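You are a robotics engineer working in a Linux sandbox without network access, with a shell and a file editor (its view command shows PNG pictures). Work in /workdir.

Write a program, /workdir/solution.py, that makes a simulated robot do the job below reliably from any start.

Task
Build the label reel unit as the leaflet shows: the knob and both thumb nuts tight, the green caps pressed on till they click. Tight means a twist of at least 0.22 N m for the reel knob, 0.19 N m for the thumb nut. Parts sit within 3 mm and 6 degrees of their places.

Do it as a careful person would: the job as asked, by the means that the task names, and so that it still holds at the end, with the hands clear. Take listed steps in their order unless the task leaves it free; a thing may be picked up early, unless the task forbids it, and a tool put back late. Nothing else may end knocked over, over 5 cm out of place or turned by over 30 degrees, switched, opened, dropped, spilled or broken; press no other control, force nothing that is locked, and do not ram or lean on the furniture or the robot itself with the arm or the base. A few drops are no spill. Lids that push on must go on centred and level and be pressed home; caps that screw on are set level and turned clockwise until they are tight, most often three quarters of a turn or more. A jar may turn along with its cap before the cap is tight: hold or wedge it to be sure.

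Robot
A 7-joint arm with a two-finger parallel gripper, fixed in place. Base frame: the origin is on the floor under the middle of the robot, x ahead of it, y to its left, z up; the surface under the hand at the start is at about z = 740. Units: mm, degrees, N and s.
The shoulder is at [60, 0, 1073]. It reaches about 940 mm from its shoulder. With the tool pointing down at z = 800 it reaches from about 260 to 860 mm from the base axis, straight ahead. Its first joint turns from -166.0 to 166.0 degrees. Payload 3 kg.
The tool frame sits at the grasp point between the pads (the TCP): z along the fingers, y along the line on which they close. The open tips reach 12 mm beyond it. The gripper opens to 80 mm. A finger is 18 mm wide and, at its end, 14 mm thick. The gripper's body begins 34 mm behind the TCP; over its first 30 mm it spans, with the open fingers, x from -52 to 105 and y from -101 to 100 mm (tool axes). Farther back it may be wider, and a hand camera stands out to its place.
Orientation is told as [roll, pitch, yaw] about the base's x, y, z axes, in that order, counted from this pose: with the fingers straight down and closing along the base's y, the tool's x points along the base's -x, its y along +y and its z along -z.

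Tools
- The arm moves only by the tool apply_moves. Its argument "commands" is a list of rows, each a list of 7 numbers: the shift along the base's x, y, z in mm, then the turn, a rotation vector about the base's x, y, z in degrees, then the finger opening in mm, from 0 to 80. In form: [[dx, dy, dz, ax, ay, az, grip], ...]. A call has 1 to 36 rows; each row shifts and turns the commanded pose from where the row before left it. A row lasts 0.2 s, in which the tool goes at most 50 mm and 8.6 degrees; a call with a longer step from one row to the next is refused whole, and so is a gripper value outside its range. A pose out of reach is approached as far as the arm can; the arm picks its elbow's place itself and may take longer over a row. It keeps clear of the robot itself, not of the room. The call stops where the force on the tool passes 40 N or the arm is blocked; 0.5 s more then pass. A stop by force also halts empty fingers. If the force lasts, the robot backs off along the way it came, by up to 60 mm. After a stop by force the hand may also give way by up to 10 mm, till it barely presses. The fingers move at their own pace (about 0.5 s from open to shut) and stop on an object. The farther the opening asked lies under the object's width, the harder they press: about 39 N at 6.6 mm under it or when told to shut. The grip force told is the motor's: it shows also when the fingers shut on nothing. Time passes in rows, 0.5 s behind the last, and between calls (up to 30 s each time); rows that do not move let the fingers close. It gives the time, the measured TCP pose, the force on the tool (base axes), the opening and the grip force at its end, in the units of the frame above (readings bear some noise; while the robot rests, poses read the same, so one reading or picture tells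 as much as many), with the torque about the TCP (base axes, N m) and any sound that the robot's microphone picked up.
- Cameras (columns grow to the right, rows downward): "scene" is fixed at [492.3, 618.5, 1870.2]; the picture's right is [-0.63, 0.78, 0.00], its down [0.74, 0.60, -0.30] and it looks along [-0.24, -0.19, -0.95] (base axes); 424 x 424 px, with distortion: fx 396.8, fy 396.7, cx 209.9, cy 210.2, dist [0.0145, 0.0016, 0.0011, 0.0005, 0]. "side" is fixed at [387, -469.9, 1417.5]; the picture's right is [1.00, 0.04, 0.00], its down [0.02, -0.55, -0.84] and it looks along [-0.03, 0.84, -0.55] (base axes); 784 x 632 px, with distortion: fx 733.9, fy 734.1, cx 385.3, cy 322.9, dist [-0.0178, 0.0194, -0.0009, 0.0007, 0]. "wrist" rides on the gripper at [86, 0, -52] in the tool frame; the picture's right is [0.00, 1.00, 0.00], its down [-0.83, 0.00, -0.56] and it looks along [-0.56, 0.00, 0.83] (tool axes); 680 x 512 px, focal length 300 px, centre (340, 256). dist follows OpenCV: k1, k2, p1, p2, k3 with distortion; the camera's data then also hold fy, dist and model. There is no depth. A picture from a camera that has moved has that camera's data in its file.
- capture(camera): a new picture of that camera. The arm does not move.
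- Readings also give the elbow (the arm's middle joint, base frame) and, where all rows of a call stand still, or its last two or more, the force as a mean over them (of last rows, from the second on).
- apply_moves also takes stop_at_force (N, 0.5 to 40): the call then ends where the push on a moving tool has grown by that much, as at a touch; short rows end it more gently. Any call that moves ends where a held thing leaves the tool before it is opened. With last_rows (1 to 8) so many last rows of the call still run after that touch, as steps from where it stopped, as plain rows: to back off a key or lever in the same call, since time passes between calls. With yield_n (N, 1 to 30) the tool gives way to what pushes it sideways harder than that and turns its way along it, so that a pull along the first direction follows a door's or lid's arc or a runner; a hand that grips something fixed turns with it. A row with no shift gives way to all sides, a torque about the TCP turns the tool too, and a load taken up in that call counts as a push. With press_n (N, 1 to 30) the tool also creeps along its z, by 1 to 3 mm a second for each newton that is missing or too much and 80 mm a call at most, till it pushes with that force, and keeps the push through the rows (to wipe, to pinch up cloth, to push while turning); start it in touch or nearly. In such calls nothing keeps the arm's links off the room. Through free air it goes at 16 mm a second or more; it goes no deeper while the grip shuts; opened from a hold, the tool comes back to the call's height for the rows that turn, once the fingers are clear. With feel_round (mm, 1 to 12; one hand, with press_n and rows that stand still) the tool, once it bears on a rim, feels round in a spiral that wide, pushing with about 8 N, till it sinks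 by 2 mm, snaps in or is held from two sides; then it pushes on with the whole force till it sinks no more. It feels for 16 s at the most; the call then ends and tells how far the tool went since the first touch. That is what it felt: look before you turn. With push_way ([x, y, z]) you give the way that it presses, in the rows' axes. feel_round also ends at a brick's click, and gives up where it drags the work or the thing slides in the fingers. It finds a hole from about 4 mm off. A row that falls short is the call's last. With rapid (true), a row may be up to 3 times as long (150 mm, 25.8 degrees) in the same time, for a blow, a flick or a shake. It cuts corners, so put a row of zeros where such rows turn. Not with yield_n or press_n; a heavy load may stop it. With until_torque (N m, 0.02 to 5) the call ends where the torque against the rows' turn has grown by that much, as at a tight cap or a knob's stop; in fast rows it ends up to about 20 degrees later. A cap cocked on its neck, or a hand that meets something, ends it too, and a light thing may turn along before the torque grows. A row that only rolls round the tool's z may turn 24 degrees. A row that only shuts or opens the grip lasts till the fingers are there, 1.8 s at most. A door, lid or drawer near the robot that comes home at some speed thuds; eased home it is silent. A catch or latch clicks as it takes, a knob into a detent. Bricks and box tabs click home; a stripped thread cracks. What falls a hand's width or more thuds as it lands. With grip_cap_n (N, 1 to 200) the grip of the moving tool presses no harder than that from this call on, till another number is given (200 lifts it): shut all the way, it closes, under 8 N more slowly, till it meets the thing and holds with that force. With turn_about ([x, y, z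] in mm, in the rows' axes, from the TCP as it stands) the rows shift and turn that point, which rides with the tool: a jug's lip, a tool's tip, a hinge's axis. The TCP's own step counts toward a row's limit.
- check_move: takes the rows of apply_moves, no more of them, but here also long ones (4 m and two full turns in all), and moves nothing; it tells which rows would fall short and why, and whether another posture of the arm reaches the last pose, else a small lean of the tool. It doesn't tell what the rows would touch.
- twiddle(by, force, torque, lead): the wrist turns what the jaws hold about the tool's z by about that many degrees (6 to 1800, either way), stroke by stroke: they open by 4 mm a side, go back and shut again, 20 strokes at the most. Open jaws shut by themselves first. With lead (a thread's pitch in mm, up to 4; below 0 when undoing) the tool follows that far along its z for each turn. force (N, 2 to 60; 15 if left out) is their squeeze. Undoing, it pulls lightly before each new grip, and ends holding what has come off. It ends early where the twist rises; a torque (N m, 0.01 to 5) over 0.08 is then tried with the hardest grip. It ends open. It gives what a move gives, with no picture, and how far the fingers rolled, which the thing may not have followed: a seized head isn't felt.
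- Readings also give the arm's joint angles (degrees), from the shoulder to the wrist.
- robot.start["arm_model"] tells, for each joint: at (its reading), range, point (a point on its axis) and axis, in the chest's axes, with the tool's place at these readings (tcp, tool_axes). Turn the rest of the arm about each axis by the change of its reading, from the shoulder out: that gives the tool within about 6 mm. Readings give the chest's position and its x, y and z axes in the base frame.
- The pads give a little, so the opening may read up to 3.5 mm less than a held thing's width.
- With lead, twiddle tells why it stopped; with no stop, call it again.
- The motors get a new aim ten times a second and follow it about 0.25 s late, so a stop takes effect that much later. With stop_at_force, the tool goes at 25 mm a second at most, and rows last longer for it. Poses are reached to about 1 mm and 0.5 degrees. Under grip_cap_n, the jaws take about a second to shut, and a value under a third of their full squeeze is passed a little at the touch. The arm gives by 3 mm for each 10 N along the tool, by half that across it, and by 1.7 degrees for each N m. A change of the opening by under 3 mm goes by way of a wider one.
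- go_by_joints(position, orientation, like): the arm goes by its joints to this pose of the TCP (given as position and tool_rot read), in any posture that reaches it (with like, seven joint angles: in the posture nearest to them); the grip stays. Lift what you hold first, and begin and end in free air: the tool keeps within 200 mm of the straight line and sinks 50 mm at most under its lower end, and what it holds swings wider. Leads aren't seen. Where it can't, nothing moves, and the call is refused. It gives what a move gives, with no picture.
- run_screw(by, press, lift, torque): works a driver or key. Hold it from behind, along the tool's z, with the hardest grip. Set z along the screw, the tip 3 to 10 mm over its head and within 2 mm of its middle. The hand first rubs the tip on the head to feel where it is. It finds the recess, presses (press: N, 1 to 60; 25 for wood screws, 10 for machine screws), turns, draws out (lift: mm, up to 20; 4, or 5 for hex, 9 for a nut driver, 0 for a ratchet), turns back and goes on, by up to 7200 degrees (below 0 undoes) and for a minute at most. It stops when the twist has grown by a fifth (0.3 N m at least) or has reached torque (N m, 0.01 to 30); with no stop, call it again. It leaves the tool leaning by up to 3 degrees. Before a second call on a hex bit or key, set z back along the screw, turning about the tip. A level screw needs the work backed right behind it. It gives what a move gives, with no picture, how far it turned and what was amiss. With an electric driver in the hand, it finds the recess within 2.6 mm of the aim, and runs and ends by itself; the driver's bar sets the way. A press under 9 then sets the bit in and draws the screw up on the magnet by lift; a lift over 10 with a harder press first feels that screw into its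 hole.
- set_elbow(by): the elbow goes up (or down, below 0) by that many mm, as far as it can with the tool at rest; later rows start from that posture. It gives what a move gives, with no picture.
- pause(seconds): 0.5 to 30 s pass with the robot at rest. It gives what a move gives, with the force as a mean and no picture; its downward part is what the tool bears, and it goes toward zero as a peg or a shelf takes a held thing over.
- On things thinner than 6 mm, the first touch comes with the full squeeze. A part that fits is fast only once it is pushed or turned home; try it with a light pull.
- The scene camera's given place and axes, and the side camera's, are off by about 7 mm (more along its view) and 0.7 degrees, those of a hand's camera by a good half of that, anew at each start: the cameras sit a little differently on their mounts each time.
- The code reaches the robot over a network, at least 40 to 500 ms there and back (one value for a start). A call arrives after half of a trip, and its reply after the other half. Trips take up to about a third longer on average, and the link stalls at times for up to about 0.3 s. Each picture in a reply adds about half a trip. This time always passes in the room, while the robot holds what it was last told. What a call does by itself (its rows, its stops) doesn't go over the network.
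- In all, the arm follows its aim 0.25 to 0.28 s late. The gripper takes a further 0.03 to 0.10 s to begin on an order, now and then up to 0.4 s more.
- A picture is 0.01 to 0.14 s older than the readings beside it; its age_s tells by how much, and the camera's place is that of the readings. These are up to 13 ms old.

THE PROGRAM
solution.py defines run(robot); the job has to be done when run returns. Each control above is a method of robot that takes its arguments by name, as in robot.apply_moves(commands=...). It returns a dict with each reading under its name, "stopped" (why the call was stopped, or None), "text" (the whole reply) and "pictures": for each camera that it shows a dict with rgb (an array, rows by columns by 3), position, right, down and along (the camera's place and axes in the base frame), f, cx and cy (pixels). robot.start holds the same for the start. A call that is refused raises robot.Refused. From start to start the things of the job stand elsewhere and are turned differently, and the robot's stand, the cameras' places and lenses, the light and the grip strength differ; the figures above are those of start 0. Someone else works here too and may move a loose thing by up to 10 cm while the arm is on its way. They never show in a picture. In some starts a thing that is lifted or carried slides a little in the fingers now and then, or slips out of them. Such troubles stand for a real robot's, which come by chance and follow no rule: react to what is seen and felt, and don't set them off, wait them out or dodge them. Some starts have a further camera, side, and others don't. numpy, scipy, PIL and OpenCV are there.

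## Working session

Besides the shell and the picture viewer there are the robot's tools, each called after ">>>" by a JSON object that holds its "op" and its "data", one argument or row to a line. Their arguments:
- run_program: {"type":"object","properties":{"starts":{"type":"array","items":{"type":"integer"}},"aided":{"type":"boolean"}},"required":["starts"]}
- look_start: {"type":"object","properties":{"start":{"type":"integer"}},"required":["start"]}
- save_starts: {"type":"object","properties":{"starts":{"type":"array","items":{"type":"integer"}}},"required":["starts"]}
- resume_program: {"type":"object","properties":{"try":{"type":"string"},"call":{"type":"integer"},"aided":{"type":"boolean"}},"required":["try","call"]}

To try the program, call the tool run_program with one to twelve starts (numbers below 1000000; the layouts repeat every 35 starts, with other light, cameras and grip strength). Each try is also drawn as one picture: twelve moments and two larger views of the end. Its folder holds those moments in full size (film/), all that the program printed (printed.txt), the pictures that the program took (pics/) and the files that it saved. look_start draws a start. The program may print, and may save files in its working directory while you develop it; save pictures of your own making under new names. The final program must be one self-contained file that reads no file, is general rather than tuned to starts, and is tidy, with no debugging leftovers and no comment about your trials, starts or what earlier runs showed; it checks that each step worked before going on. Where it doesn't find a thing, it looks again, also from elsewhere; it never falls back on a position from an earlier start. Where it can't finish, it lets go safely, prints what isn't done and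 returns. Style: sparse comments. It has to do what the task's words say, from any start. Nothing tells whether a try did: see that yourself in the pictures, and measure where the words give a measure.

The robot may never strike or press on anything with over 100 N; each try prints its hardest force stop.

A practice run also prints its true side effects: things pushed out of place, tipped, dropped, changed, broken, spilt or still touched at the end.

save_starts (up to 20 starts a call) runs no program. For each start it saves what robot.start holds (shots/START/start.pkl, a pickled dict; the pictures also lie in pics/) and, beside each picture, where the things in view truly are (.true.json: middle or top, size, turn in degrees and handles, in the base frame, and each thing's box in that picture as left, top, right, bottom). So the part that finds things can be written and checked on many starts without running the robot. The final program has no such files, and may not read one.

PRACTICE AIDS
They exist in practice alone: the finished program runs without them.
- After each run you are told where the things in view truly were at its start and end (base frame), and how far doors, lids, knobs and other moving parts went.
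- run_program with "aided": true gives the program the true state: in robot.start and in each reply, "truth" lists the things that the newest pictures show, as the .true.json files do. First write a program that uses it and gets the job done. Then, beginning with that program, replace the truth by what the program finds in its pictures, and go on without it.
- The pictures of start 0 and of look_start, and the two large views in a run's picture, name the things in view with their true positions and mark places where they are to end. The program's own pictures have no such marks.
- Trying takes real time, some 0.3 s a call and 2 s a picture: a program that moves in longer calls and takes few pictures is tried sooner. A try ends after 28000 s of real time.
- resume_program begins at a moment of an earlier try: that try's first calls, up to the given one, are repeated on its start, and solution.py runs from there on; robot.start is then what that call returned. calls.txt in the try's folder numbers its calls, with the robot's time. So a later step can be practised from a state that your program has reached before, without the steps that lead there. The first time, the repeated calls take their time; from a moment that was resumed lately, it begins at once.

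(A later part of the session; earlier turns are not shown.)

```bash
cd /workdir/dev/src && cat 00_head.py 10_view.py 20_plate.py 30_arm.py
```

```text
"""Builds the label reel unit, step by step as its leaflet shows.

Lengths are in mm and angles in degrees. A hand pose is [x, y, z, yaw, pitch, cant].
"""
import collections
import contextlib
import functools
import itertools

import cv2
import numpy as np
from scipy.optimize import least_squares
from scipy.spatial.transform import Rotation

UP = np.array([0.0, 0.0, 1.0])
FINGERS_DOWN = np.diag([-1.0, 1.0, -1.0])
LENS = np.array([86.0, 0.0, -52.0])
LENS_AXIS = np.array([-0.562, 0.0, 0.827])
BENCH_Z = 740.0

# The base plate, from the middle of its top: x to the right, y away from its label.
PLATE_HALF = (129.8, 74.9)
PLATE_HEIGHT = 20.0
LABEL = (-5.1, 95.1, -70.1, -55.9)
SPINDLE = (-75.0, 15.0)
DRIVE_SHAFT, PRESSURE_SHAFT = (50.75, -35.0), (76.25, -35.0)
GUIDE_SHAFTS = ((30.0, 45.0), (100.0, 45.0))
POSTS = ((15.0, -35.0), (112.0, -35.0))
PINS = ((-76.0, -58.0), (-54.0, -58.0))
SHAFTS = (DRIVE_SHAFT, PRESSURE_SHAFT) + GUIDE_SHAFTS
SPINDLE_TOP, SPINDLE_SHOULDER = 114.5, 97.5
SHAFT_TOP, POST_TOP, STUD_TOP, PIN_TOP = 77.0, 68.0, 95.5, 16.0


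class Trouble(Exception):
    """A step did not go as it should."""


class Slipped(Trouble):
    """The part has left the fingers."""


def turn(axis, angle):
    return Rotation.from_euler(axis, angle, degrees=True).as_matrix()


def hand_axes(yaw, pitch, cant=0.0):
    return turn("ZYX", np.transpose([yaw, pitch, cant])) @ FINGERS_DOWN


def wrap(angle, period=360.0):
    return (angle + period / 2) % period - period / 2


def bearing(vector):
    return np.degrees(np.arctan2(vector[1], vector[0]))


def unit(vectors):
    return vectors / (np.linalg.norm(vectors, axis=-1, keepdims=True) + 1e-12)


def angle_between(first, second):
    return np.degrees(np.arccos(np.clip((unit(first) * unit(second)).sum(-1), -1, 1)))


def swing(start, end):
    """The least turn that takes one direction to another."""
    return Rotation.from_rotvec(unit(np.cross(start, end)) * angle_between(start, end), degrees=True).as_matrix()


def circle(count, phase=0.0):
    angles = phase + np.arange(count) * 2 * np.pi / count
    return np.stack([np.cos(angles), np.sin(angles), 0 * angles], axis=1)


class Frame:
    def __init__(self, origin, axes):
        self.origin, self.axes = np.array(origin, float), np.array(axes, float)

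    @property
    def yaw(self):
        return bearing(self.axes[:, 0])

    def outward(self, points):
        return np.asarray(points, float) @ self.axes.T + self.origin

    def inward(self, points):
        return (np.asarray(points, float) - self.origin) @ self.axes

    def carry(self, frame):
        return Frame(self.outward(frame.origin), self.axes @ frame.axes)

    def locate(self, frame):
        return Frame(self.inward(frame.origin), self.axes.T @ frame.axes)


def level_frame(x, y, z, yaw):
    return Frame([x, y, z], turn("z", yaw))


def hand_pose(point, yaw, pitch, cant=0.0):
    return np.array([*point, yaw, pitch, cant])


def hand_frame(pose):
    return Frame(pose[:3], hand_axes(*pose[3:]))


def raised(pose, z):
    return np.array([*pose[:2], z, *pose[3:]])
def hand_boxes(opening):
    """The hand as boxes (low corner, high corner) in the tool frame, fingers first."""
    half = opening / 2
    boxes = []
    for side in (-1, 1):
        for width, inner, outer, back, front in ((9, 0, 14, -8, 12), (10, 8, 21, -16, -8), (11, 8, 26, -34, -16)):
            y0, y1 = sorted((side * (half + inner), side * (half + outer)))
            boxes.append(((-width, y0, back), (width, y1, front)))
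    boxes += [((-21, -102, -50), (21, 102, -34)), ((-27, -103, -80), (27, 103, -50)),
              ((-33, -103, -125), (33, 103, -80)), ((-53, -17, -80), (-25, 17, -41)),
              ((69, -15, -84), (106, 15, -45)), ((25, -10, -106), (80, 10, -68)),
              ((-46, -46, -290), (46, 46, -110))]
    return np.array(boxes, float)


def box_corners(box):
    return np.array(list(itertools.product(*np.transpose(box))))


@functools.lru_cache(None)
def hand_points(opening):
    """Points all over the fingers, and all over the rest of the hand, in the tool frame."""
    def skin(box, spacing):
        lines = [np.linspace(low, high, int((high - low) / spacing) + 2) for low, high in box.T]
        points = np.stack(np.meshgrid(*lines), axis=-1).reshape(-1, 3)
        return points[((points == box[0]) | (points == box[1])).any(1)]

    boxes = hand_boxes(opening)
    return np.concatenate([skin(box, 6) for box in boxes[:6]]), np.concatenate([skin(box, 16) for box in boxes[6:]])


class View:
    """A picture with its camera; hand and opening are given for the wrist camera."""
    DECODE = ((np.arange(256) / 255.0) ** 2.2).astype(np.float32)

    def __init__(self, picture, hand=None, opening=80.0):
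        self.rgb = np.asarray(picture["rgb"], np.uint8)
        origin = picture["position"] if hand is None else hand.outward(LENS)
        self.given = Frame(origin, np.array([picture[k] for k in ("right", "down", "along")]).T)
        self.camera = self.given
        self.focal = np.array([picture["f"], picture.get("fy", picture["f"])])
        self.centre = np.array([picture["cx"], picture["cy"]]) - 0.5
        self.distortion = picture.get("dist")
        self.hand, self.opening = hand, opening
        self.colours = {}

    def corrected(self, mount):
        return self.given.carry(Frame(mount[:3], Rotation.from_rotvec(mount[3:], degrees=True).as_matrix()))

    def linear(self):
        return self.DECODE[self.rgb]

    def unhidden(self):
        mask = np.ones(self.rgb.shape[:2], np.uint8)
        if self.hand is not None:
            mask[-22:] = 0
            for box in hand_boxes(self.opening)[:6]:
                outline = cv2.convexHull(self.project(self.hand.outward(box_corners(box))).astype(np.int32))
                cv2.fillConvexPoly(mask, outline, 0)
        return cv2.erode(mask, np.ones((7, 7), np.uint8)).astype(np.float32)

    def classify(self, bench_colour):
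        """Makes a soft map for each colour, judged against the bench's own colour and brightness."""
        logs = np.log(cv2.GaussianBlur(self.linear, (0, 0), 0.7) + 0.002) - bench_colour.astype(np.float32)
        red, blue, light = logs[..., 0] - logs[..., 1], logs[..., 2] - logs[..., 1], logs.mean(2)

        def within(values, low, high, soft):
            return np.clip(np.minimum(values - low, high - values) / soft + 0.5, 0, 1)

        bench = within(red, -0.2, 0.19, 0.1) * within(blue, -0.22, 0.22, 0.15)
        if (bench > 0.8).sum() > 5000:
            light = light - np.clip(np.median(light[bench > 0.8]), -0.6, 0.6)
        neutral = within(red, 0.2, 0.75, 0.1) * within(blue, -0.4, 0.55, 0.15)
        olive = within(red, -0.05, 0.62, 0.1) * within(blue, -1.9, -0.25, 0.15)
        glare = within(self.linear[..., :2].min(2), 0.8, 9, 0.1)
        self.light = light
        self.colours = {
            "bench": bench,
            "tray": within(red, -0.5, 0.25, 0.1) * within(blue, 0.55, 1.3, 0.15),
            "grey": np.maximum(neutral * within(light, -0.9, 9, 0.4), glare),
            "cream": np.maximum(neutral * within(light, -1.1, 9, 0.4), olive),
            "black": within(red, 0.12, 0.8, 0.15) * within(blue, -0.25, 0.6, 0.15) * within(light, -9, -1.65, 0.7),
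            "yellow": np.maximum(within(red, 0.28, 1.5, 0.2) * within(blue, -9, -0.35, 0.25), glare),
            "orange": within(red, 1.25, 9, 0.4) * within(blue, -9, 0.15, 0.3),
            "red": within(red, 1.25, 9, 0.4) * within(blue, -0.1, 1.35, 0.3),
            "blue": within(red, -0.7, 0.4, 0.15) * within(blue + 0.8 * red, 1.1, 9, 0.2),
            "green": within(red, -9, -0.45, 0.25) * within(blue, -9, -0.22, 0.25),
        }

    def project(self, points, camera=None):
        local = (camera or self.camera).inward(points)
        flat = np.clip(local[..., :2] / np.maximum(local[..., 2:], 1.0), -5, 5)
        if self.distortion is not None:
            square = np.minimum((flat ** 2).sum(-1, keepdims=True), 1.0)
            flat = flat * (1 + self.distortion[0] * square + self.distortion[1] * square ** 2)
        return flat * self.focal + self.centre

    @staticmethod
    def sample(image, pixels):
        pixels = np.asarray(pixels, np.float32)
        count = pixels.size // 2
        table = np.zeros((count // 256 + 1, 256, 2), np.float32)
        table.reshape(-1, 2)[:count] = pixels.reshape(-1, 2)
        values = cv2.remap(image, table, None, cv2.INTER_LINEAR, borderMode=cv2.BORDER_CONSTANT)
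        return values.reshape((-1,) + image.shape[2:])[:count].reshape(pixels.shape[:-1] + image.shape[2:])

    def shows(self, pixels):
        return self.sample(self.unhidden, pixels) > 0.99

    def edge_directions(self, points, tangents, outward):
        pixels = self.project(points)
        along = unit(self.project(points + 0.1 * tangents) - pixels)
        across = along[:, ::-1] * [1, -1]
        flip = ((self.project(points + 0.1 * outward) - pixels) * across).sum(1) < 0
        across[flip] *= -1
        return pixels, across

    def find_edges(self, pixels, across, reach, sign=None):
        """Finds the edge near each pixel; sign tells where it must get brighter (1) or darker (-1)."""
        steps = np.arange(-reach - 1.5, reach + 1.6, 0.25)
        line = pixels[:, None] + steps[None, :, None] * across[:, None]
        along = across[:, None, ::-1] * [0.7, -0.7]
        profile = sum(self.sample(self.linear, line + k * along) for k in (-1, 0, 1)) / 3
        steps, rows = steps[3:-3], np.arange(len(pixels))
        change = profile[:, 6:] - profile[:, :-6]
        level = profile[:, 6:] + profile[:, :-6] + 0.01
        slope = np.linalg.norm(change, axis=2) / np.sqrt(3)
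        contrast = np.linalg.norm(change / level, axis=2) / np.sqrt(3)
        if sign is not None:
            contrast = contrast * (change.mean(2) * sign[:, None] >= 0)
        best = np.argmax(contrast * np.exp(-0.5 * (steps / (1.2 * reach)) ** 2), axis=1)
        near = np.abs(steps[None] - steps[best, None]) <= 1.0
        peak = np.argmax(slope * near, axis=1)
        weight = np.maximum(slope - 0.5 * slope[rows, peak, None], 0) * (np.abs(steps[None] - steps[peak, None]) <= 1.5)
        offset = (weight * steps).sum(1) / (weight.sum(1) + 1e-12)
        visible = self.shows(line[:, [0, -1]]).all(1)
        found = visible & (contrast[rows, best] > 0.07) & (np.abs(offset) < reach)
        return pixels + offset[:, None] * across, found, visible
def ground_grid(low, high, cell, z):
    x, y = np.meshgrid(np.arange(low[0], high[0], cell), np.arange(low[1], high[1], cell))
    return np.stack([x, y, np.full_like(x, z)], axis=-1)


def best_match(cues, grid, paint, radius, yaws):
    """Slides the pattern paint(x, y) over cues laid out on grid: (score, frame) of its best place."""
    step = grid[0, 1] - grid[0, 0]
    half = int(radius / np.linalg.norm(step))
    patch = ground_grid((-half, -half), (half + 1, half + 1), 1.0, 0.0) * np.linalg.norm(step)
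    cues = (cues + np.random.default_rng(0).normal(0, 0.05, cues.shape)).astype(np.float32)
    best = (0.0, None)
    for yaw in yaws:
        x, y, _ = np.moveaxis(patch @ turn("z", yaw), -1, 0)
        scores = cv2.matchTemplate(cues, paint(x, y).astype(np.float32), cv2.TM_CCOEFF_NORMED)
        _, score, _, (i, j) = cv2.minMaxLoc(scores)
        if score > best[0]:
            best = (score, level_frame(*grid[j + half, i + half], yaw + bearing(step)))
    return best


def match_plate(view, middle, span, cell, step):
    """Best match of the dark plate with its white label within span of middle: (score, frame)."""
    def paint(x, y):
        dark = -1.3 * ((np.abs(x) < PLATE_HALF[0]) & (np.abs(y) < PLATE_HALF[1]))
        label = (x > LABEL[0]) & (x < LABEL[1]) & (y > LABEL[2]) & (y < LABEL[3])
        return np.dstack([np.where(label, 2.0, dark), dark])

    grid = ground_grid(np.subtract(middle[:2], span + 175), np.add(middle[:2], span + 175), cell, BENCH_Z + PLATE_HEIGHT)
    pixels = view.project(grid)
    shown = view.shows(pixels)
    if shown.sum() * cell ** 2 < 200 ** 2:
        return 0.0, None
    logs = np.log(view.sample(cv2.GaussianBlur(view.linear, (0, 0), 0.7), pixels) + 0.003)
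    cues = np.dstack([logs.mean(2), 3 * (logs[..., 1] - logs[..., 0])])
    cues = np.clip(cues - np.median(cues[shown], axis=0), -1.5, 1.5) * shown[..., None]
    return best_match(cues, grid, paint, 175, np.arange(0, 360, step))


def plate_edges(eye):
    """Edge points of the bare plate seen from eye: points, tangents, outward ways, signs."""
    rows = []

    def line(start, end, outward, sign, count):
        start, end = np.array(start, float), np.array(end, float)
        for t in np.linspace(0, 1, count + 2)[1:-1]:
            rows.append([*(start + t * (end - start)), *unit(end - start), *outward, sign])

    def shaft(place, radius, low, high, count):
        foot = np.array([*place, 0.0])
        towards = (eye - foot) * [1, 1, 0]
        share = min(radius / np.linalg.norm(towards), 0.99)
        for side in (-1, 1):
            outward = unit(towards) * share + side * np.cross(UP, unit(towards)) * np.sqrt(1 - share ** 2)
            line(foot + radius * outward + low * UP, foot + radius * outward + high * UP, outward, 0, count)

    x, y = PLATE_HALF
    for side in (-1, 1):
        if side * eye[0] < x - 10:
            line((side * x, -y, -1.2), (side * x, y, -1.2), (side, 0, 0), 1, 20)
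        if side * eye[1] < y - 10:
            line((-x, side * y, -1.2), (x, side * y, -1.2), (0, side, 0), 1, 30)
    for side, x, y in ((-1, LABEL[0], LABEL[2]), (1, LABEL[1], LABEL[3])):
        line((LABEL[0], y, 0.2), (LABEL[1], y, 0.2), (0, side, 0), -1, 20)
        line((x, LABEL[2], 0.2), (x, LABEL[3], 0.2), (side, 0, 0), -1, 5)
    for place in SHAFTS:
        foot = np.array([*place, 0.0])
        for outward in circle(12):
            height = 0.0 if outward @ (eye - foot) > 0 else 2.6
            rows.append([*(foot + 6.5 * outward + height * UP), *np.cross(UP, outward), *outward, -1])
        shaft(place, 3.9, 45, 72, 6)
    for place in POSTS:
        shaft(place, 5.95, 15, 65, 10)
        shaft(place, 2.95, 75, 93, 5)
    shaft(SPINDLE, 5.9, 50, 95, 16)
    rows = np.array(rows)
    return rows[:, :3], rows[:, 3:6], rows[:, 6:9], rows[:, 9]


def fit_plate(views, plate, mount, reaches):
    """Fits the plate's place and the wrist camera's mount to the edges; also gives the share that fit."""
    values = np.array([*plate.origin, plate.yaw, *mount])
    stiffness = np.array([0.1, 0.1, 0.1, 1.0, 1.0, 1.0]) * (1 if len(views) > 2 else 30)
    for reach in reaches:
        plate, sightings, expected = level_frame(*values[:4]), [], 0
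        for view in views:
            view.camera = view.corrected(values[4:])
            points, tangents, outward, sign = plate_edges(plate.inward(view.camera.origin))
            pixels, across = view.edge_directions(plate.outward(points), tangents @ plate.axes.T, outward @ plate.axes.T)
            edges, found, visible = view.find_edges(pixels, across, reach, sign)
            sightings.append((view, points[found], edges[found], across[found]))
            expected += visible.sum()

        def misses(trial):
            frame = level_frame(*trial[:4])
            gaps = [((edges - view.project(frame.outward(points), view.corrected(trial[4:]))) * across).sum(1)
                    for view, points, edges, across in sightings]
            return np.concatenate(gaps + [trial[4:] * stiffness])

        fit = least_squares(misses, values, loss="soft_l1", f_scale=0.3, max_nfev=15)
        values = fit.x
    for view in views:
        view.camera = view.corrected(values[4:])
    return level_frame(*values[:4]), values[4:], (np.abs(fit.fun[:-6]) < 0.7).sum() / max(expected, 100)
class Arm:
    """Moves the hand by poses and keeps track of what it was last told."""
    ROLL_RANGE = (-95.0, 197.0)
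    UPPER_ARM, FOREARM = 326.6, 392.8

    def __init__(self, robot):
        self.robot = robot
        start = robot.start
        self.shoulder = np.add(start["chest position"], start["arm_model"]["point"][0])
        self.mount = np.zeros(6)
        self.grip, self.sounds, self.held_width = 80.0, "", None
        self.read(start, adopt=True)
        _ARM[0] = self  #dev

    def read(self, reply, adopt=False):
        self.reply = reply
        if _ARM[0] and (reply.get("stopped") and "as was asked" not in reply["stopped"] or reply.get("heard")):  #dev
            log("    [", (reply["stopped"] or "")[8:90], reply.get("heard", ""), reply.get("stops so far", ""), "]")  #dev
        self.hand = Frame(reply["position"], turn("xyz", reply["tool_rot"]) @ FINGERS_DOWN)
        self.width = reply["width"]
        self.sounds += " " + str(reply.get("heard", ""))
        self.force = np.array(reply.get("mean force", reply["force"]))
        if adopt or "commanded pose is now" in reply["text"]:
            self.aim = self.hand
        return reply

    def check_grip(self):
        if self.held_width and (self.width < self.held_width - 5 or "left the tool" in (self.reply["stopped"] or "")):
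            self.held_width = None
            raise Slipped("it slipped out of the fingers")

    @property
    def pose(self):
        return hand_pose(self.aim.origin, *Rotation.from_matrix(self.aim.axes @ FINGERS_DOWN).as_euler("ZYX", degrees=True))

    def azimuth(self, point):
        return bearing((point[..., :2] - self.shoulder[:2]).T)

    def radius(self, point):
        return np.linalg.norm(point[..., :2] - self.shoulder[:2], axis=-1)

    def roll(self, pose):
        """How far the hand is turned from having the camera on the robot's side, within the last joint's range."""
        middle = np.mean(self.ROLL_RANGE) - self.posture(pose)[2]
        return wrap(pose[..., 3] - self.azimuth(pose) - middle) + middle

    def wrist(self, pose):
        """The wrist joint's place, from the shoulder."""
        way = hand_axes(*pose.T[3:])[..., 2]
        outward = pose[..., :3] - 207 * way - self.shoulder
        return outward - 88 * unit(outward - (outward * way).sum(-1, keepdims=True) * way)

    def stretch(self, pose):
        """How far the wrist joint is beyond its greatest distance from the shoulder."""
        return np.linalg.norm(self.wrist(pose), axis=-1) - self.UPPER_ARM - self.FOREARM + 3.5

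    def posture(self, pose):
        """The wrist's bend in the arm's plane and out of it, and what a clear bend adds to the last joint's turn."""
        wrist, axes = self.wrist(pose), hand_axes(*pose.T[3:])
        span, ahead, way = np.linalg.norm(wrist, axis=-1), unit(wrist * [1, 1, 0]), axes[..., 2]
        inner = np.arccos(np.minimum((span ** 2 + self.FOREARM ** 2 - self.UPPER_ARM ** 2) / (2 * span * self.FOREARM), 1))
        slope = (np.arcsin(wrist[..., 2] / span) - inner - np.radians(12))[..., None]
        bend = 90 - angle_between(way, np.sin(slope) * ahead - np.cos(slope) * UP)
        aside = np.abs(90 - angle_between(way, np.cross(UP, ahead)))
        hinge = np.cross(np.cos(slope) * ahead + np.sin(slope) * UP, way)
        last = -bearing([(hinge * axes[..., 1]).sum(-1), (hinge * axes[..., 0]).sum(-1)])
        return bend, aside, wrap(last - pose[..., 3] + self.azimuth(pose)) * (bend > 10)

    def reaches(self, pose):
        """Whether the arm can take this pose, or each of these poses."""
        bend, aside, added = self.posture(pose)
        near = np.minimum(self.radius(pose), self.radius(pose[..., :3] - 207 * hand_axes(*pose.T[3:])[..., 2])) < 270
        turns = np.abs(self.roll(pose) + added - np.mean(self.ROLL_RANGE)) <= np.ptp(self.ROLL_RANGE) / 2 - aside / 2 * (bend <= 10)
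        return (self.stretch(pose) <= 0) & ~near & turns & (bend > 0.7 * aside - 22)

    def drawn_in(self, pose, spare=0.0):
        pose = pose.copy()
        while self.stretch(pose) > -spare and self.radius(pose) > 400:
            pose[:2] -= 4 * unit(pose[:2] - self.shoulder[:2])
        return pose

    def rows(self, frames):
        rows, last = [], self.aim
        for frame in frames:
            twist = Rotation.from_matrix(frame.axes @ last.axes.T).as_rotvec(degrees=True)
            rows.append([*map(float, frame.origin - last.origin), *map(float, twist), float(self.grip)])
            last = frame
        return rows

    def follow(self, frames, **options):
        """Runs one row for each frame; tells why it stopped, if it did."""
        frames = [step for last, frame in zip([self.aim] + frames, frames) for step in self.line(last, frame, 48, 8.4)]
        for first in range(0, len(frames), 36):
            batch, start = frames[first:first + 36], self.aim
            rows = self.rows(batch)
            self.aim = batch[-1]
            stop = self.read(self.robot.apply_moves(commands=rows, **options))["stopped"]
            if stop and "on the row's line" in stop:
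                way = unit(batch[-1].origin - start.origin)
                self.aim = Frame(start.origin + ((self.hand.origin - start.origin) @ way) * way, start.axes)
            elif stop:
                self.aim = self.hand
            self.check_grip()
            if stop:
                return stop
        return None

    @staticmethod
    def line(start, end, stride, sweep=5.0):
        twist = Rotation.from_matrix(end.axes @ start.axes.T).as_rotvec(degrees=True)
        count = int(max(np.linalg.norm(end.origin - start.origin) / stride, np.linalg.norm(twist) / sweep)) + 1
        return [Frame(start.origin + share * (end.origin - start.origin),
                      Rotation.from_rotvec(share * twist, degrees=True).as_matrix() @ start.axes)
                for share in np.arange(1, count + 1) / count]

    def shift(self, vector, stride=20.0, **options):
        return self.follow(self.line(self.aim, Frame(self.aim.origin + vector, self.aim.axes), stride), **options)

    def set_grip(self, opening, **options):
        self.grip = float(np.clip(opening, 0, 80))
        return self.follow([self.aim] * 3, **options)

    def squeeze(self, force=200.0):
        self.set_grip(0, grip_cap_n=force)
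        self.rest()

    def spin(self, step, count=1):
        """Rolls the hand clockwise about its own axis."""
        row = [0.0, 0.0, 0.0, *map(float, step * self.aim.axes[:, 2]), self.grip]
        self.aim = Frame(self.aim.origin, self.aim.axes @ turn("z", step * count))
        self.read(self.robot.apply_moves(commands=[row] * count))

    def twiddle(self, angle, lead):
        """Screws down what is between the fingers till it begins to resist."""
        reply = self.read(self.robot.twiddle(by=float(angle), force=15, torque=0.12, lead=lead), adopt=True)
        self.grip = self.width
        return reply

    def press(self, force, rows=8, **options):
        """Pushes straight down with this force."""
        rows = self.rows([self.aim] * rows)
        self.read(self.robot.apply_moves(commands=rows, press_n=force, push_way=[0, 0, -1], **options), adopt=True)
        self.check_grip()

    def is_at(self, frame):
        twist = Rotation.from_matrix(frame.axes @ self.hand.axes.T).magnitude()
        return np.linalg.norm(frame.origin - self.hand.origin) < 6 and twist < np.radians(2)

    def arc(self, start, end, stride=40.0):
        """Poses from start to end, swung round the shoulder so that the wrist stays in its range."""
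        def polar(pose):
            return np.array([self.azimuth(pose), self.radius(pose), pose[2], self.roll(pose), *pose[4:]])

        first = polar(start)
        first[3] = wrap(first[3] + self.reply["joint angles"][6]) - self.reply["joint angles"][6]
        change = polar(end) - first
        length = np.linalg.norm([np.radians(change[0]) * max(first[1], first[1] + change[1]), *change[1:3]])
        count = int(max(length / stride, np.linalg.norm([change[0] + change[3], *change[4:]]) / 7.0)) + 1
        poses = []
        for share in (np.arange(count) + 0.5) / count:
            azimuth, radius, z, roll, *lean = first + share * change
            place = self.shoulder[:2] + radius * turn("z", azimuth)[:2, 0]
            poses.append(self.drawn_in(hand_pose([*place, z], azimuth + roll, *lean)))
        return poses + [end]

    def rest(self, seconds=0.5):
        self.read(self.robot.pause(seconds=seconds))
        self.check_grip()

    def ease_to(self, frame):
        """Spirals in on a nearby frame, which keeps the joints from sticking short of it."""
        self.follow([Frame(frame.origin + size * turn("z", 90 * k)[:, 0], frame.axes)
                     for k, size in enumerate(np.linspace(2.2, 0, 12))])
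        self.aim = Frame(self.hand.origin, frame.axes)

    def raise_elbow(self):
        if abs(self.reply["joint angles"][2]) > 35:
            self.read(self.robot.set_elbow(by=300))
            log("  elbow", self.reply["joint angles"], self.hand.origin - self.aim.origin)  #dev

    def look(self):
        self.rest()
        if np.linalg.norm(self.hand.origin - self.aim.origin) > 1.8:
            self.aim = Frame(self.hand.origin, self.aim.axes)
        reply = self.robot.capture(camera="wrist")
        self.sounds += " " + str(reply.get("heard", ""))
        self.truth = reply.get("truth")  #dev
        view = View(reply["pictures"]["wrist"], self.hand, self.width)
        view.camera = view.corrected(self.mount)
        keep(view)  #dev
        return view

    def viewpoint(self, target, distance, roll, pitch):
        """The pose that shows target in the middle of the wrist picture, or as nearly as the arm can."""
        def aimed(lean):
            yaw = self.azimuth(target) + roll
            pose = hand_pose(target - hand_axes(yaw, lean) @ (LENS + distance * LENS_AXIS), yaw, lean)
            pose[3] += np.clip(self.roll(pose), *np.add(self.ROLL_RANGE, (5, -15))) - self.roll(pose)
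            return pose

        for lean in sorted(np.arange(-15, 41, 5.0), key=lambda lean: abs(lean - pitch)):
            pose = aimed(pitch if abs(lean - pitch) < 2.6 else lean)
            if self.reaches(pose) and self.stretch(pose) < -15 and self.radius(pose) > 340:
                return pose
        pose = aimed(pitch)
        pose[:2] += unit(pose[:2] - self.shoulder[:2]) * max(0.0, 340 - self.radius(pose))
        return self.drawn_in(pose, 15)
```

```bash
cd /workdir/dev/src && cat 40_parts.py 50_bench.py
```

```text
class Prism:
    """A convex outline drawn out from height low to high, with its rims bevelled."""

    def __init__(self, outline, low, high, bevel=0.5):
        self.outline, self.low, self.high = np.array(outline, float), low, high
        self.bevels = np.broadcast_to(bevel, 2)
        self.sides = np.roll(self.outline, -1, axis=0) - self.outline
        self.normals = unit(np.cross(self.sides, UP))

    def corners(self):
        return np.concatenate([self.outline + self.low * UP, self.outline + self.high * UP])

    def skin(self):
        steps = np.linspace(0, 1, int(np.linalg.norm(self.sides, axis=1).max() / 10) + 1, endpoint=False)
        rim = (self.outline + steps[:, None, None] * self.sides).reshape(-1, 3)
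        return np.concatenate([rim + self.low * UP, rim + self.high * UP, 0.5 * rim + self.low * UP])

    def hides(self, points, eye):
        """Whether the prism lies between the points and the eye."""
        normals = np.concatenate([self.normals, [UP, -UP]])
        limits = np.concatenate([(self.normals * self.outline).sum(1), [self.high, -self.low]]) + 0.2
        rate = (eye - points) @ normals.T
        crossing = (limits - points @ normals.T) / np.where(np.abs(rate) < 1e-9, 1e-9, rate)
        return np.where(rate < 0, crossing, 0).max(1) < np.where(rate >= 0, crossing, 1).min(1)

    def silhouette(self, eye, spacing):
        """Points, tangents and outward ways along the outline that the eye sees."""
        facing = ((eye - self.outline) * self.normals).sum(1) > 0
        starts, spans, ways = [], [], []
        for height, way, bevel in zip((self.low, self.high), (-UP, UP), self.bevels):
            rim = facing != ((eye[2] - height) * way[2] > 0)
            outward = self.normals[rim] + way
            starts.append(self.outline[rim] + height * UP - outward * bevel / 2)
            spans.append(self.sides[rim])
            ways.append(outward)
        upright = facing != np.roll(facing, 1)
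        starts.append(self.outline[upright] + (self.low + self.bevels[0]) * UP)
        spans.append(np.tile((self.high - self.low - self.bevels.sum()) * UP, (upright.sum(), 1)))
        ways.append((self.normals + np.roll(self.normals, 1, axis=0))[upright])
        starts, spans, ways = map(np.concatenate, (starts, spans, ways))
        counts = np.maximum(np.linalg.norm(spans, axis=1) // spacing, 1).astype(int)
        index = np.repeat(np.arange(len(counts)), counts)
        share = (np.arange(len(index)) - np.repeat(np.cumsum(counts) - counts, counts) + 0.5) / counts[index]
        return starts[index] + share[:, None] * spans[index], unit(spans[index]), unit(ways[index])


def cylinder(radius, low, high, bevel=0.5, middle=(0, 0)):
    return Prism(1.003 * radius * circle(32) + [*middle, 0], low, high, bevel)


def block(length, width, low, high, middle=(0, 0)):
    return Prism(np.array([(1, 1, 0), (-1, 1, 0), (-1, -1, 0), (1, -1, 0)]) * [length / 2, width / 2, 0] + [*middle, 0],
                 low, high, 0.2)


class Kind:
    """A sort of part, with its frame in the middle of its underside.

    Its last solid is gripped, at height hold. Holes (x, radius) lie in its top; marks (point, normal, radius)
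    are dark openings that tell its top from its bottom. A two-way part is the same either way up.
    """

    def __init__(self, name, count, colour, solids, hold, holes=(), marks=(), two_way=False):
        self.name, self.count, self.colour, self.solids = name, count, colour, solids
        self.hold, self.holes, self.marks, self.two_way = hold, holes, marks, two_way
        self.corners = np.concatenate([solid.corners() for solid in solids])
        self.height = self.corners[:, 2].max()
        self.radius = np.linalg.norm(self.corners[:, :2], axis=1).max()
        self.middle = self.height / 2 * UP
        self.round = len(solids[0].outline) > 4
        self.skin = np.concatenate([solid.skin() for solid in solids])

    def face(self, ways):
        """The direction nearest to each way in which the part lies flat against a plane."""
        if self.round:
            return unit(ways * np.where(np.abs(ways[..., 2:]) < 0.707, [1, 1, 0], [0, 0, 1]))
        return np.sign(ways) * (np.arange(3) == np.argmax(np.abs(ways), axis=-1)[..., None])

    def squared(self, axes, way):
        """The axes, turned so that the part lies flat against a plane with the normal way."""
        return swing(axes @ self.face(way @ axes), way) @ axes

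    def width(self, across):
        face = self.face(np.array(across, float))
        return np.where(face[..., 2] != 0, self.height, np.ptp(face @ self.solids[-1].corners().T, axis=-1))[()]

    def about(self, middle, axes):
        return Frame(middle - axes @ self.middle, axes)

    def resting(self, place, axes):
        """The frame of the part lying with these axes on the point place."""
        return self.about(place - ((self.corners - self.middle) @ axes[2]).min() * UP, axes)

    def attitudes(self, leans):
        """The part's axes for these leans, in all directions."""
        found = []
        for lean, hinge in itertools.product(leans, "x" if self.round else "xy"):
            period = 180 if lean % 90 == 0 and len(self.solids) == 1 else 360
            steps = int(np.ceil(np.radians(period) * max(self.radius, self.height / 2) / 6))
            steps = 1 if self.round and lean % 180 == 0 else steps
            if lean or hinge == "x":
                found += [turn("z", k * period / steps) @ turn(hinge, lean) for k in range(steps)]
        return found

    def edges(self, eye, spacing, outer_only):
        """Points, tangents and outward ways of the part's outline, or also of the edges within it."""
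        pieces = []
        for solid in self.solids:
            points, tangents, ways = solid.silhouette(eye, spacing)
            keep = np.ones(len(points), bool)
            for other in self.solids:
                if other is not solid:
                    keep &= ~other.hides(points, eye)
                    if outer_only:
                        keep &= ~other.hides(points, 2 * points - eye)
            pieces.append((points[keep], tangents[keep], ways[keep]))
        if not outer_only and eye[2] > self.height + 10:
            for x, radius in self.holes:
                ways = circle(16)
                pieces.append((radius * ways + [x, 0, self.height], np.cross(UP, ways), ways))
        return [np.concatenate(piece) for piece in zip(*pieces)]

    def probes(self, eye, depth):
        """Points that the eye sees just inside the part's outline, just outside it, and well inside it."""
        points, tangents, ways = self.edges(eye, max(self.radius, self.height / 2) / 8, True)
        across = unit(np.cross(tangents, eye - points))
        across *= np.sign((across * ways).sum(1, keepdims=True))
        return points - depth * across, points + depth * across, 0.6 * points + 0.4 * self.middle


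COLLAR = Kind("spacer collar", 1, "orange", [cylinder(13, 0, 14)], 15.0, [(0, 7.2)], two_way=True)
FLANGE = Kind("reel flange", 2, "grey", [cylinder(48, 0, 4, 0.8), cylinder(15, 4, 22, 1.3)], 19.5, [(0, 7.3)])
ROLL = Kind("label roll", 1, "cream", [cylinder(29.6, 0, 60)], 58.0, [(0, 16.7)], two_way=True)
KNOB = Kind("reel knob", 1, "black", [cylinder(10, 0, 7.5), cylinder(17.9, 7.5, 21, 1.2)], 18.0, [(0, 4.6)])
SENSOR = Kind("label sensor", 1, "yellow", [block(18, 40, 0, 46)], 42.0,
              marks=[((9 * side, 0, 33), (side, 0, 0), 5) for side in (-1, 1)]
              + [((0, 11 * side, 0), (0, 0, -1), 3.5) for side in (-1, 1)])
DRIVE = Kind("drive roller", 1, "blue", [cylinder(12.9, 0, 64, 0.3)], 58.0, [(0, 5.0)], two_way=True)
PRESSURE = Kind("pressure roller", 1, "red", [cylinder(10.9, 0, 64, 0.3)], 58.0, [(0, 5.0)], two_way=True)
GUIDE = Kind("guide roller", 2, "grey", [cylinder(9, 0, 64, 0.3)], 58.0, [(0, 5.2)], two_way=True)
CAP = Kind("shaft cap", 2, "green", [cylinder(8, 0, 16.3, (0.4, 2.0))], 15.5, marks=[((0, 0, 0), (0, 0, -1), 4)])
BAR = Kind("bearing bar", 1, "grey", [block(124, 22, 0, 14)], 15.0,
           [(-48.5, 4.5), (-12.75, 5.5), (12.75, 5.5), (48.5, 4.5)], two_way=True)
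NUT = Kind("thumb nut", 2, "yellow", [cylinder(7, 0, 4.7), cylinder(13.2, 4.7, 17, 0.8)], 15.5, [(0, 4.2)])
KINDS = (FLANGE, BAR, ROLL, SENSOR, DRIVE, PRESSURE, GUIDE, KNOB, COLLAR, NUT, CAP)


class Part:
    """A part on the bench; it is doubtful when it may be lying in any way, and missing when its place is not known."""

    def __init__(self, kind, frame):
        self.kind, self.frame = kind, frame
        self.fitted = self.missing = False
        self.doubtful = not self.upright
        self.failed_grasps, self.doubts = [], 0

    @property
    def middle(self):
        return self.frame.outward(self.kind.middle)

    def convinced(self, sure, enough):
        """Whether a sighting this sure will do; less is asked after each one that did not."""
        self.missing = sure < max(enough - 0.05 * self.doubts, 0.45)
        self.doubts += self.missing
        return not self.missing

    @property
    def upright(self):
        return angle_between(self.frame.axes[:, 2], UP) < 5


def colour_match(kind, frame, views, shifts, depth, relief=None):
    """For each shift of the part: how well its colour fills its outline and ends there, and in how many views."""
    total, weight = np.zeros(len(shifts)), np.zeros(len(shifts))
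    for view in views:
        eye = view.camera.origin
        probes = frame.outward(kind.probes(frame.inward(eye), depth))
        pixels = view.project(probes[:, None] + shifts[None, :, None])
        shown = view.shows(pixels).all(0)
        if relief is not None:
            shown &= ~relief.hides(probes[0], eye) & ~relief.hides(probes[1], eye)
        inside, outside, core = view.sample(view.colours[kind.colour], pixels)
        share = np.where(shown.mean(1) > 0.4, shown.mean(1), 0)
        total += share * ((0.6 * inside + 0.4 * core - outside) * shown).sum(1) / np.maximum(shown.sum(1), 1)
        weight += share
    return total / np.maximum(weight, 0.3), weight


def mark_match(kind, frame, views):
    """How clearly the part's dark openings show where they should; below 0 if they do not."""
    votes = []
    for view, (point, normal, radius) in itertools.product(views, kind.marks):
        point, normal = frame.outward(point), frame.axes @ normal
        ring = radius * circle(12) @ np.linalg.svd([normal])[2][[1, 2, 0]]
        inner, outer = view.project(point + 0.5 * ring), view.project(point + 1.5 * ring)
        if angle_between(view.camera.origin - point, normal) < 68 and view.shows(outer).all():
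            darker = np.percentile(view.sample(view.light, outer), 15) - view.sample(view.light, inner).mean()
            votes.append(np.clip(darker, 0, 0.6) - 0.2)
    return np.mean(votes) if votes else 0.0


def fit_edges(kind, frame, views, freedom, reaches, relief=None):
    """Fits the part to the edges. Each row of freedom is a shift and turn that costs as much as a small miss."""
    def moved(start, amounts):
        change = amounts @ freedom
        axes = Rotation.from_rotvec(change[3:], degrees=True).as_matrix() @ start.axes
        return kind.about(start.outward(kind.middle) + change[:3], axes)

    start, amounts, share = frame, np.zeros(len(freedom)), 0.0
    for reach in reaches:
        sightings, expected = [], 0
        for view in views:
            points, tangents, ways = kind.edges(frame.inward(view.camera.origin), 2.0, False)
            pixels, across = view.edge_directions(frame.outward(points), tangents @ frame.axes.T, ways @ frame.axes.T)
            edges, found, visible = view.find_edges(pixels, across, reach)
            if relief is not None:
                visible &= ~relief.hides(frame.outward(points), view.camera.origin)
            found &= visible
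            sightings.append((view, points[found], edges[found], across[found]))
            expected += visible.sum()

        def misses(trial):
            place = moved(start, trial)
            gaps = [((edges - view.project(place.outward(points))) * across).sum(1)
                    for view, points, edges, across in sightings]
            return np.concatenate(gaps + [0.3 * trial])

        fit = least_squares(misses, amounts, loss="soft_l1", f_scale=0.4, max_nfev=10)
        amounts, frame = fit.x, moved(start, fit.x)
        share = (np.abs(fit.fun[:-len(amounts)]) < 1.0).sum() / max(expected, 15)
    return frame, share
class Relief:
    """How high things stand over each spot of the bench, as a map in the plate's frame."""
    LOW, HIGH, CELL = np.array([-640.0, -420.0]), np.array([860.0, 560.0]), 2.0

    def __init__(self, plate, heights):
        self.plate, self.heights, self.widened = plate, heights, {}

    def cells(self, points):
        return (self.plate.inward(points)[..., :2] - self.LOW) / self.CELL

    def add(self, corners):
        outline = cv2.convexHull((self.cells(corners) * 16).astype(np.int32))
        mask = cv2.fillConvexPoly(np.zeros(self.heights.shape, np.uint8), outline, 1, shift=4)
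        self.raise_to(corners[:, 2].max(), mask > 0)

    def raise_to(self, heights, where=True):
        np.maximum(self.heights, heights, out=self.heights, where=where)
        self.widened = {}

    def under(self, points, margin=0):
        """The greatest height within margin of each point."""
        if margin not in self.widened:
            size = 2 * int(margin / self.CELL) + 1
            self.widened[margin] = cv2.dilate(self.heights, cv2.getStructuringElement(cv2.MORPH_ELLIPSE, (size, size)))
        i, j = np.moveaxis(np.rint(self.cells(points)).astype(int), -1, 0)
        return self.widened[margin][np.clip(j, 0, self.heights.shape[0] - 1), np.clip(i, 0, self.heights.shape[1] - 1)]

    def clearance(self, points, margin):
        return (points[..., 2] - self.under(points, margin)).min(-1)

    def add_part(self, kind, frame):
        for solid in kind.solids:
            self.add(frame.outward(solid.corners()))

    def hides(self, points, eye):
        path = points[:, None] + np.arange(5.0, 200.0, 3.0)[:, None] * unit(eye - points)[:, None]
        return ((self.under(path) > path[..., 2] + 3) & (path[..., 2] < eye[2])).any(1)


class Bench:
    """What is known of the bench: the plate, what stands round it, and the parts."""
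    AREA = ((-450.0, -280.0), (600.0, 380.0))
    TRAY_FLOOR, TRAY_RIM, PEG_TOP, CLUTTER = 5.0, 8.5, 21.0, 45.0

    def __init__(self, plate, views):
        self.plate, self.z, self.parts, self.unit = plate, plate.origin[2] - PLATE_HEIGHT, [], []
        self.colour = self.own_colour(views)
        for view in views:
            view.classify(self.colour)
        self.grid = plate.outward(ground_grid(Relief.LOW, Relief.HIGH, Relief.CELL, -PLATE_HEIGHT))
        self.fixed = Relief(plate, np.full(self.grid.shape[:2], self.z, np.float32))
        self.bare, self.seen = self.mosaic(views, "bench", 0.0)
        self.top = np.zeros(self.bare.shape, np.uint8)
        cv2.fillConvexPoly(self.top, cv2.convexHull(cv2.findNonZero(cv2.erode(
            (self.bare > 0.8).astype(np.uint8), np.ones((5, 5), np.uint8)))), 1)
        self.add_plate()
        self.leaflet = self.add_leaflet()
        self.add_trays(views)

    def own_colour(self, views):
        """The commonest colour round the plate, as logarithms of red, green and blue."""
        spots = ground_grid((-380, -230), (400, 100), 8.0, -PLATE_HEIGHT).reshape(-1, 3)
        spots = self.plate.outward(spots[(np.abs(spots[:, :2]) > np.add(PLATE_HALF, 20)).any(1)])
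        logs = np.log(np.concatenate([view.sample(view.linear, view.project(spots))[view.shows(view.project(spots))]
                                      for view in views]) + 0.002)
        hues, alike = logs - logs[:, 1:2], np.ones(len(logs), bool)
        for _ in range(4):
            alike = np.abs(hues - np.median(hues[alike], axis=0)).max(1) < 0.15
        return np.median(hues[alike], axis=0) + np.median(logs[alike, 1])

    def mosaic(self, views, colour, height):
        """The most that any view shows of a colour at each spot, and how many views show the spot."""
        most, count = np.zeros(self.grid.shape[:2], np.float32), np.zeros(self.grid.shape[:2], int)
        for view in views:
            pixels = view.project(self.grid + height * UP)
            shown = view.shows(pixels)
            most = np.maximum(most, view.sample(view.colours[colour], pixels) * shown)
            count += shown
        return most, count

    def add_plate(self):
        solids = [block(2 * PLATE_HALF[0], 2 * PLATE_HALF[1], -8, 0), cylinder(6, 0, SPINDLE_TOP, middle=SPINDLE)]
        solids += [block(26, 20, -20, -4, (x, y)) for x in (-105, 105) for y in (-80, 80)]
        solids += [cylinder(4, 0, SHAFT_TOP, middle=place) for place in SHAFTS]
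        solids += [cylinder(6, 0, POST_TOP, middle=place) for place in POSTS]
        solids += [cylinder(3, 0, STUD_TOP, middle=place) for place in POSTS]
        solids += [cylinder(3, 0, PIN_TOP, middle=place) for place in PINS]
        for solid in solids:
            self.fixed.add(self.plate.outward(solid.corners()))

    def add_leaflet(self):
        def paint(x, y):
            inside = (np.abs(x) < 214) & (y > 0)
            return np.where(inside, -1.0 * (y < 24), 1.0 * ((np.abs(x) < 234) & (y > -16) & (y < 24)))

        score, foot = best_match(np.where(self.seen > 0, self.bare, 0.5), self.grid, paint, 245, np.arange(-30, 31, 1.5))
        if score < 0.15:
            return None
        x, y, _ = np.moveaxis(foot.inward(self.grid), -1, 0)
        heights = np.clip(y + 2.5, 0, 156) * np.tan(np.radians(60)) * (np.abs(x) < 218) * (y < 300)
        self.fixed.raise_to(self.z + heights)
        return foot

    def add_trays(self, views):
        blue, _ = self.mosaic(views, "tray", 6.0)
        blue *= 1 - self.mosaic(views, "bench", 6.0)[0]
        self.trays = []
        for length, width, pegs in ((220, 70, ()), (212, 62, (-78, -26, 26, 78))):
            def paint(x, y):
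                return 1.0 * ((np.abs(x) < length / 2) & (np.abs(y) < width / 2))

            score, tray = best_match(blue, self.grid, paint, 125, np.arange(-90, 90, 6))
            if score < 0.5:
                continue
            _, tray = best_match(blue, self.grid, paint, 125, tray.yaw - self.plate.yaw + np.arange(-4, 4.1, 1))
            self.trays.append(tray)
            blue[paint(*np.moveaxis(tray.inward(self.grid)[..., :2], -1, 0)) > 0] = 0
            solids = [block(length, width, 0, self.TRAY_FLOOR)]
            solids += [block(length, 4, 0, self.TRAY_RIM, (0, side * (width / 2 - 2))) for side in (-1, 1)]
            solids += [block(4, width, 0, self.TRAY_RIM, (side * (length / 2 - 2), 0)) for side in (-1, 1)]
            solids += [cylinder(4, 0, self.PEG_TOP, middle=(x, 0)) for x in pegs]
            for solid in solids:
                self.fixed.add(tray.outward(solid.corners()))

    def add_clutter(self):
        """Whatever else covers the bench counts as a low obstacle."""
        known = self.relief().under(self.grid, 14) > self.z + 1
        other = ((self.bare < 0.3) & (self.seen > 0) & (self.top > 0) & ~known).astype(np.uint8)
        other = cv2.morphologyEx(other, cv2.MORPH_OPEN, np.ones((15, 15), np.uint8))
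        self.fixed.raise_to(self.z + self.CLUTTER, other > 0)

    def relief(self, *without, bare=False):
        """The bench with the parts on it, or with nothing but the parts."""
        relief = Relief(self.plate, np.full_like(self.fixed.heights, self.z) if bare else self.fixed.heights.copy())
        for part in self.parts:
            if part not in without:
                relief.add_part(part.kind, part.frame)
        return relief

    def covers(self, points):
        """Whether the bench top lies under these points."""
        i, j = np.moveaxis(np.rint(self.fixed.cells(points)).astype(int), -1, 0)
        return self.top[np.clip(j, 0, self.top.shape[0] - 1), np.clip(i, 0, self.top.shape[1] - 1)] > 0

    def floor(self, spots):
        """The height of the bench, tray or plate at these spots."""
        heights = self.fixed.under(spots)
        return np.where(heights < self.z + PLATE_HEIGHT - 1, np.minimum(heights, self.z + self.TRAY_FLOOR),
                        self.z + PLATE_HEIGHT)

    @staticmethod
    def sureness(kind, frame, views, share, relief):
        score, weight = colour_match(kind, frame, views, np.zeros((1, 3)), 2.0, relief)
        return (score[0] + share) / 2 * min(1.0, weight[0] / 0.6) * (score[0] > 0.3)

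    def settle(self, kind, frame, views, relief):
        """Refines a rough place of a part, keeping its height and lean: (how sure it is, frame)."""
        shifts = ground_grid((-4.5, -4.5), (5, 5), 1.5, 0.0).reshape(-1, 3)
        spins = not (kind.round and abs(frame.axes[2, 2]) > 0.95)
        trials = []
        for angle in (-4, 0, 4) if spins else (0,):
            trial = kind.about(frame.outward(kind.middle), turn("z", angle) @ frame.axes)
            scores, _ = colour_match(kind, trial, views, shifts, 1.5)
            trials.append((scores.max(), Frame(trial.origin + shifts[scores.argmax()], trial.axes)))
        frame = max(trials, key=lambda trial: trial[0])[1]
        freedom = np.diag([3.0, 3.0, 0.0, 0.0, 0.0, 8.0])[[True, True, False, False, False, spins]]
        frame, share = fit_edges(kind, frame, views, freedom, (3.0, 2.0, 1.5), relief)
        return self.sureness(kind, frame, views, share, relief), frame

    def identify(self, part, views):
        """Works out how the part lies, from close views of it: (how sure it is, frame)."""
        kind, relief = part.kind, self.relief(part)
        place = np.array([*part.middle[:2], self.floor(part.middle[None])[0]])
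        shifts = ground_grid((-15, -15), (16, 16), 3.0, 0.0).reshape(-1, 3)
        rough = []
        for axes in kind.attitudes((0, 14, 38, 65, 90) + ((115, 150, 180) if len(kind.solids) > 1 else ())):
            frame = kind.resting(place, axes)
            scores, _ = colour_match(kind, frame, views, shifts, 2.0, relief)
            rough.append((scores.max(), frame.outward(kind.middle) + shifts[scores.argmax()], axes))
        rough.sort(key=lambda entry: -entry[0])
        flips = [np.eye(3)] if kind.two_way else [np.eye(3), turn("y", 180)]
        found = []
        for (_, middle, axes), flip in itertools.product(rough[:5] + [next(r for r in rough if r[2][2, 2] > 0.999)], flips):
            freedom = np.diag([3.0, 3.0, 2.0, 8.0, 8.0, 8.0])
            frame, share = fit_edges(kind, kind.about(middle, axes @ flip), views, freedom, (6, 4, 2.5, 1.5), relief)
            sure = self.sureness(kind, frame, views, share, relief) + 0.3 * mark_match(kind, frame, views)
            corners = frame.outward(kind.corners)
            sure -= 0.03 * max(self.z - 2 - corners[:, 2].min(), 0)
            flat = kind.squared(frame.axes, UP)
            if angle_between(flat[2], frame.axes[2]) < 5:
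                sure, frame = sure + (0.06 if flat[2, 2] > 0.9 else 0.02), kind.about(frame.outward(kind.middle), flat)
            found.append((sure, frame))
        log("  identify", sorted({(round(float(s), 2), round(angle_between(f.axes[:, 2], UP))) for s, f in found}, reverse=True)[:6].__repr__())  #dev
        sure, frame = max(found, key=lambda entry: entry[0])
        if kind.two_way and frame.axes[2, 2] < 0:
            frame = kind.about(frame.outward(kind.middle), frame.axes @ turn("y", 180))
        return sure, frame

    def search(self, kind, views, fallen, near, without):
        """The likeliest place of a part of this kind that is not yet known: (how sure it is, frame)."""
        relief, others = self.relief(without), self.relief(without, bare=True)
        stances = kind.attitudes([0] if not fallen else [20] if kind is FLANGE else [90])
        spots = self.plate.outward(ground_grid(*self.AREA, 3.0, -PLATE_HEIGHT).reshape(-1, 3))
        if near is not None:
            spots = spots[np.linalg.norm((spots - near[0])[:, :2], axis=1) < near[1]]

        def free(places):
            room = self.covers(places) & (others.under(places, 5) < self.z + 4.5)
            return room & (self.fixed.under(places) < self.z + (PLATE_HEIGHT + 0.5 if near else self.TRAY_RIM + 1))

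        spots = spots[free(spots)]
        spots[:, 2] = self.floor(spots)
        lift = kind.resting(np.zeros(3), stances[0]).outward(kind.middle)
        votes, shown = [], []
        for view in views:
            pixels = view.project(spots + lift)
            shown.append(view.shows(pixels))
            votes.append(view.sample(cv2.blur(view.colours[kind.colour], (7, 7)), pixels) * shown[-1])
        likely = np.sum(votes, 0) > np.maximum(0.45 * np.sum(shown, 0), 0.3)
        spots, shown = spots[likely], np.array(shown)[:, likely]
        _, tiles = np.unique(spots[:, :2] // 48, axis=0, return_inverse=True)
        rough = []
        for tile in np.unique(tiles):
            here = tiles.ravel() == tile
            middle = spots[here].mean(0)
            chosen = [view for view, sees in zip(views, shown) if sees[here].mean() > 0.5]
            chosen = sorted(chosen, key=lambda view: np.linalg.norm(view.camera.origin - middle))[:4]
            best = (0.2, None, None)
            for axes in stances if chosen else ():
                frame = kind.resting(middle, axes)
                scores, weights = colour_match(kind, frame, chosen, spots[here] - middle, 2.5)
                scores *= np.minimum(1.0, 0.7 + 0.15 * weights)
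                if scores.max() > best[0]:
                    best = (scores.max(), Frame(frame.origin + spots[here][scores.argmax()] - middle, axes), chosen)
            if best[1] is not None:
                rough.append(best)
        rough.sort(key=lambda entry: -entry[0])
        found = [self.settle(kind, frame, chosen, relief) for _, frame, chosen in rough[:6]]
        found = [entry for entry in found if free(entry[1].outward([kind.middle]))[0]]
        return max(found, key=lambda entry: entry[0], default=(0.0, None))

    def find(self, kind, views, near=None, without=None, enough=0.55):
        """The frame of a part of this kind, standing or fallen, if the views show one."""
        sure, frame = self.search(kind, views, False, near, without)
        first = sure  #dev
        if sure < 0.75:
            fallen = self.search(kind, views, True, near, without)
            sure, frame = fallen if fallen[0] > sure + 0.03 else (sure, frame)
        log("  find", kind.name, first, sure, *(() if frame is None else (frame.outward(kind.middle), "FALLEN" * int(frame.axes[2, 2] < 0.9))))  #dev
        return frame if sure > enough else None

    def follow(self, view):
        """Keeps up with the loose parts that have left their places in this view."""
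        for part in self.parts:
            if part.fitted or np.linalg.norm(part.middle - view.camera.origin) > 480:
                continue
            score, weight = colour_match(part.kind, part.frame, [view], np.zeros((1, 3)), 2.0, self.relief(part))
            if weight[0] > 0.7 and score[0] > 0.7:
                part.missing = False
            elif weight[0] > 0.7 and score[0] < 0.25:
                log("  gone?", part.kind.name, part.middle, score[0], weight[0])  #dev
                frame = self.find(part.kind, [view], (part.middle, 130), part)
                part.frame, part.missing = frame or part.frame, frame is None
                part.doubtful |= not part.upright
```

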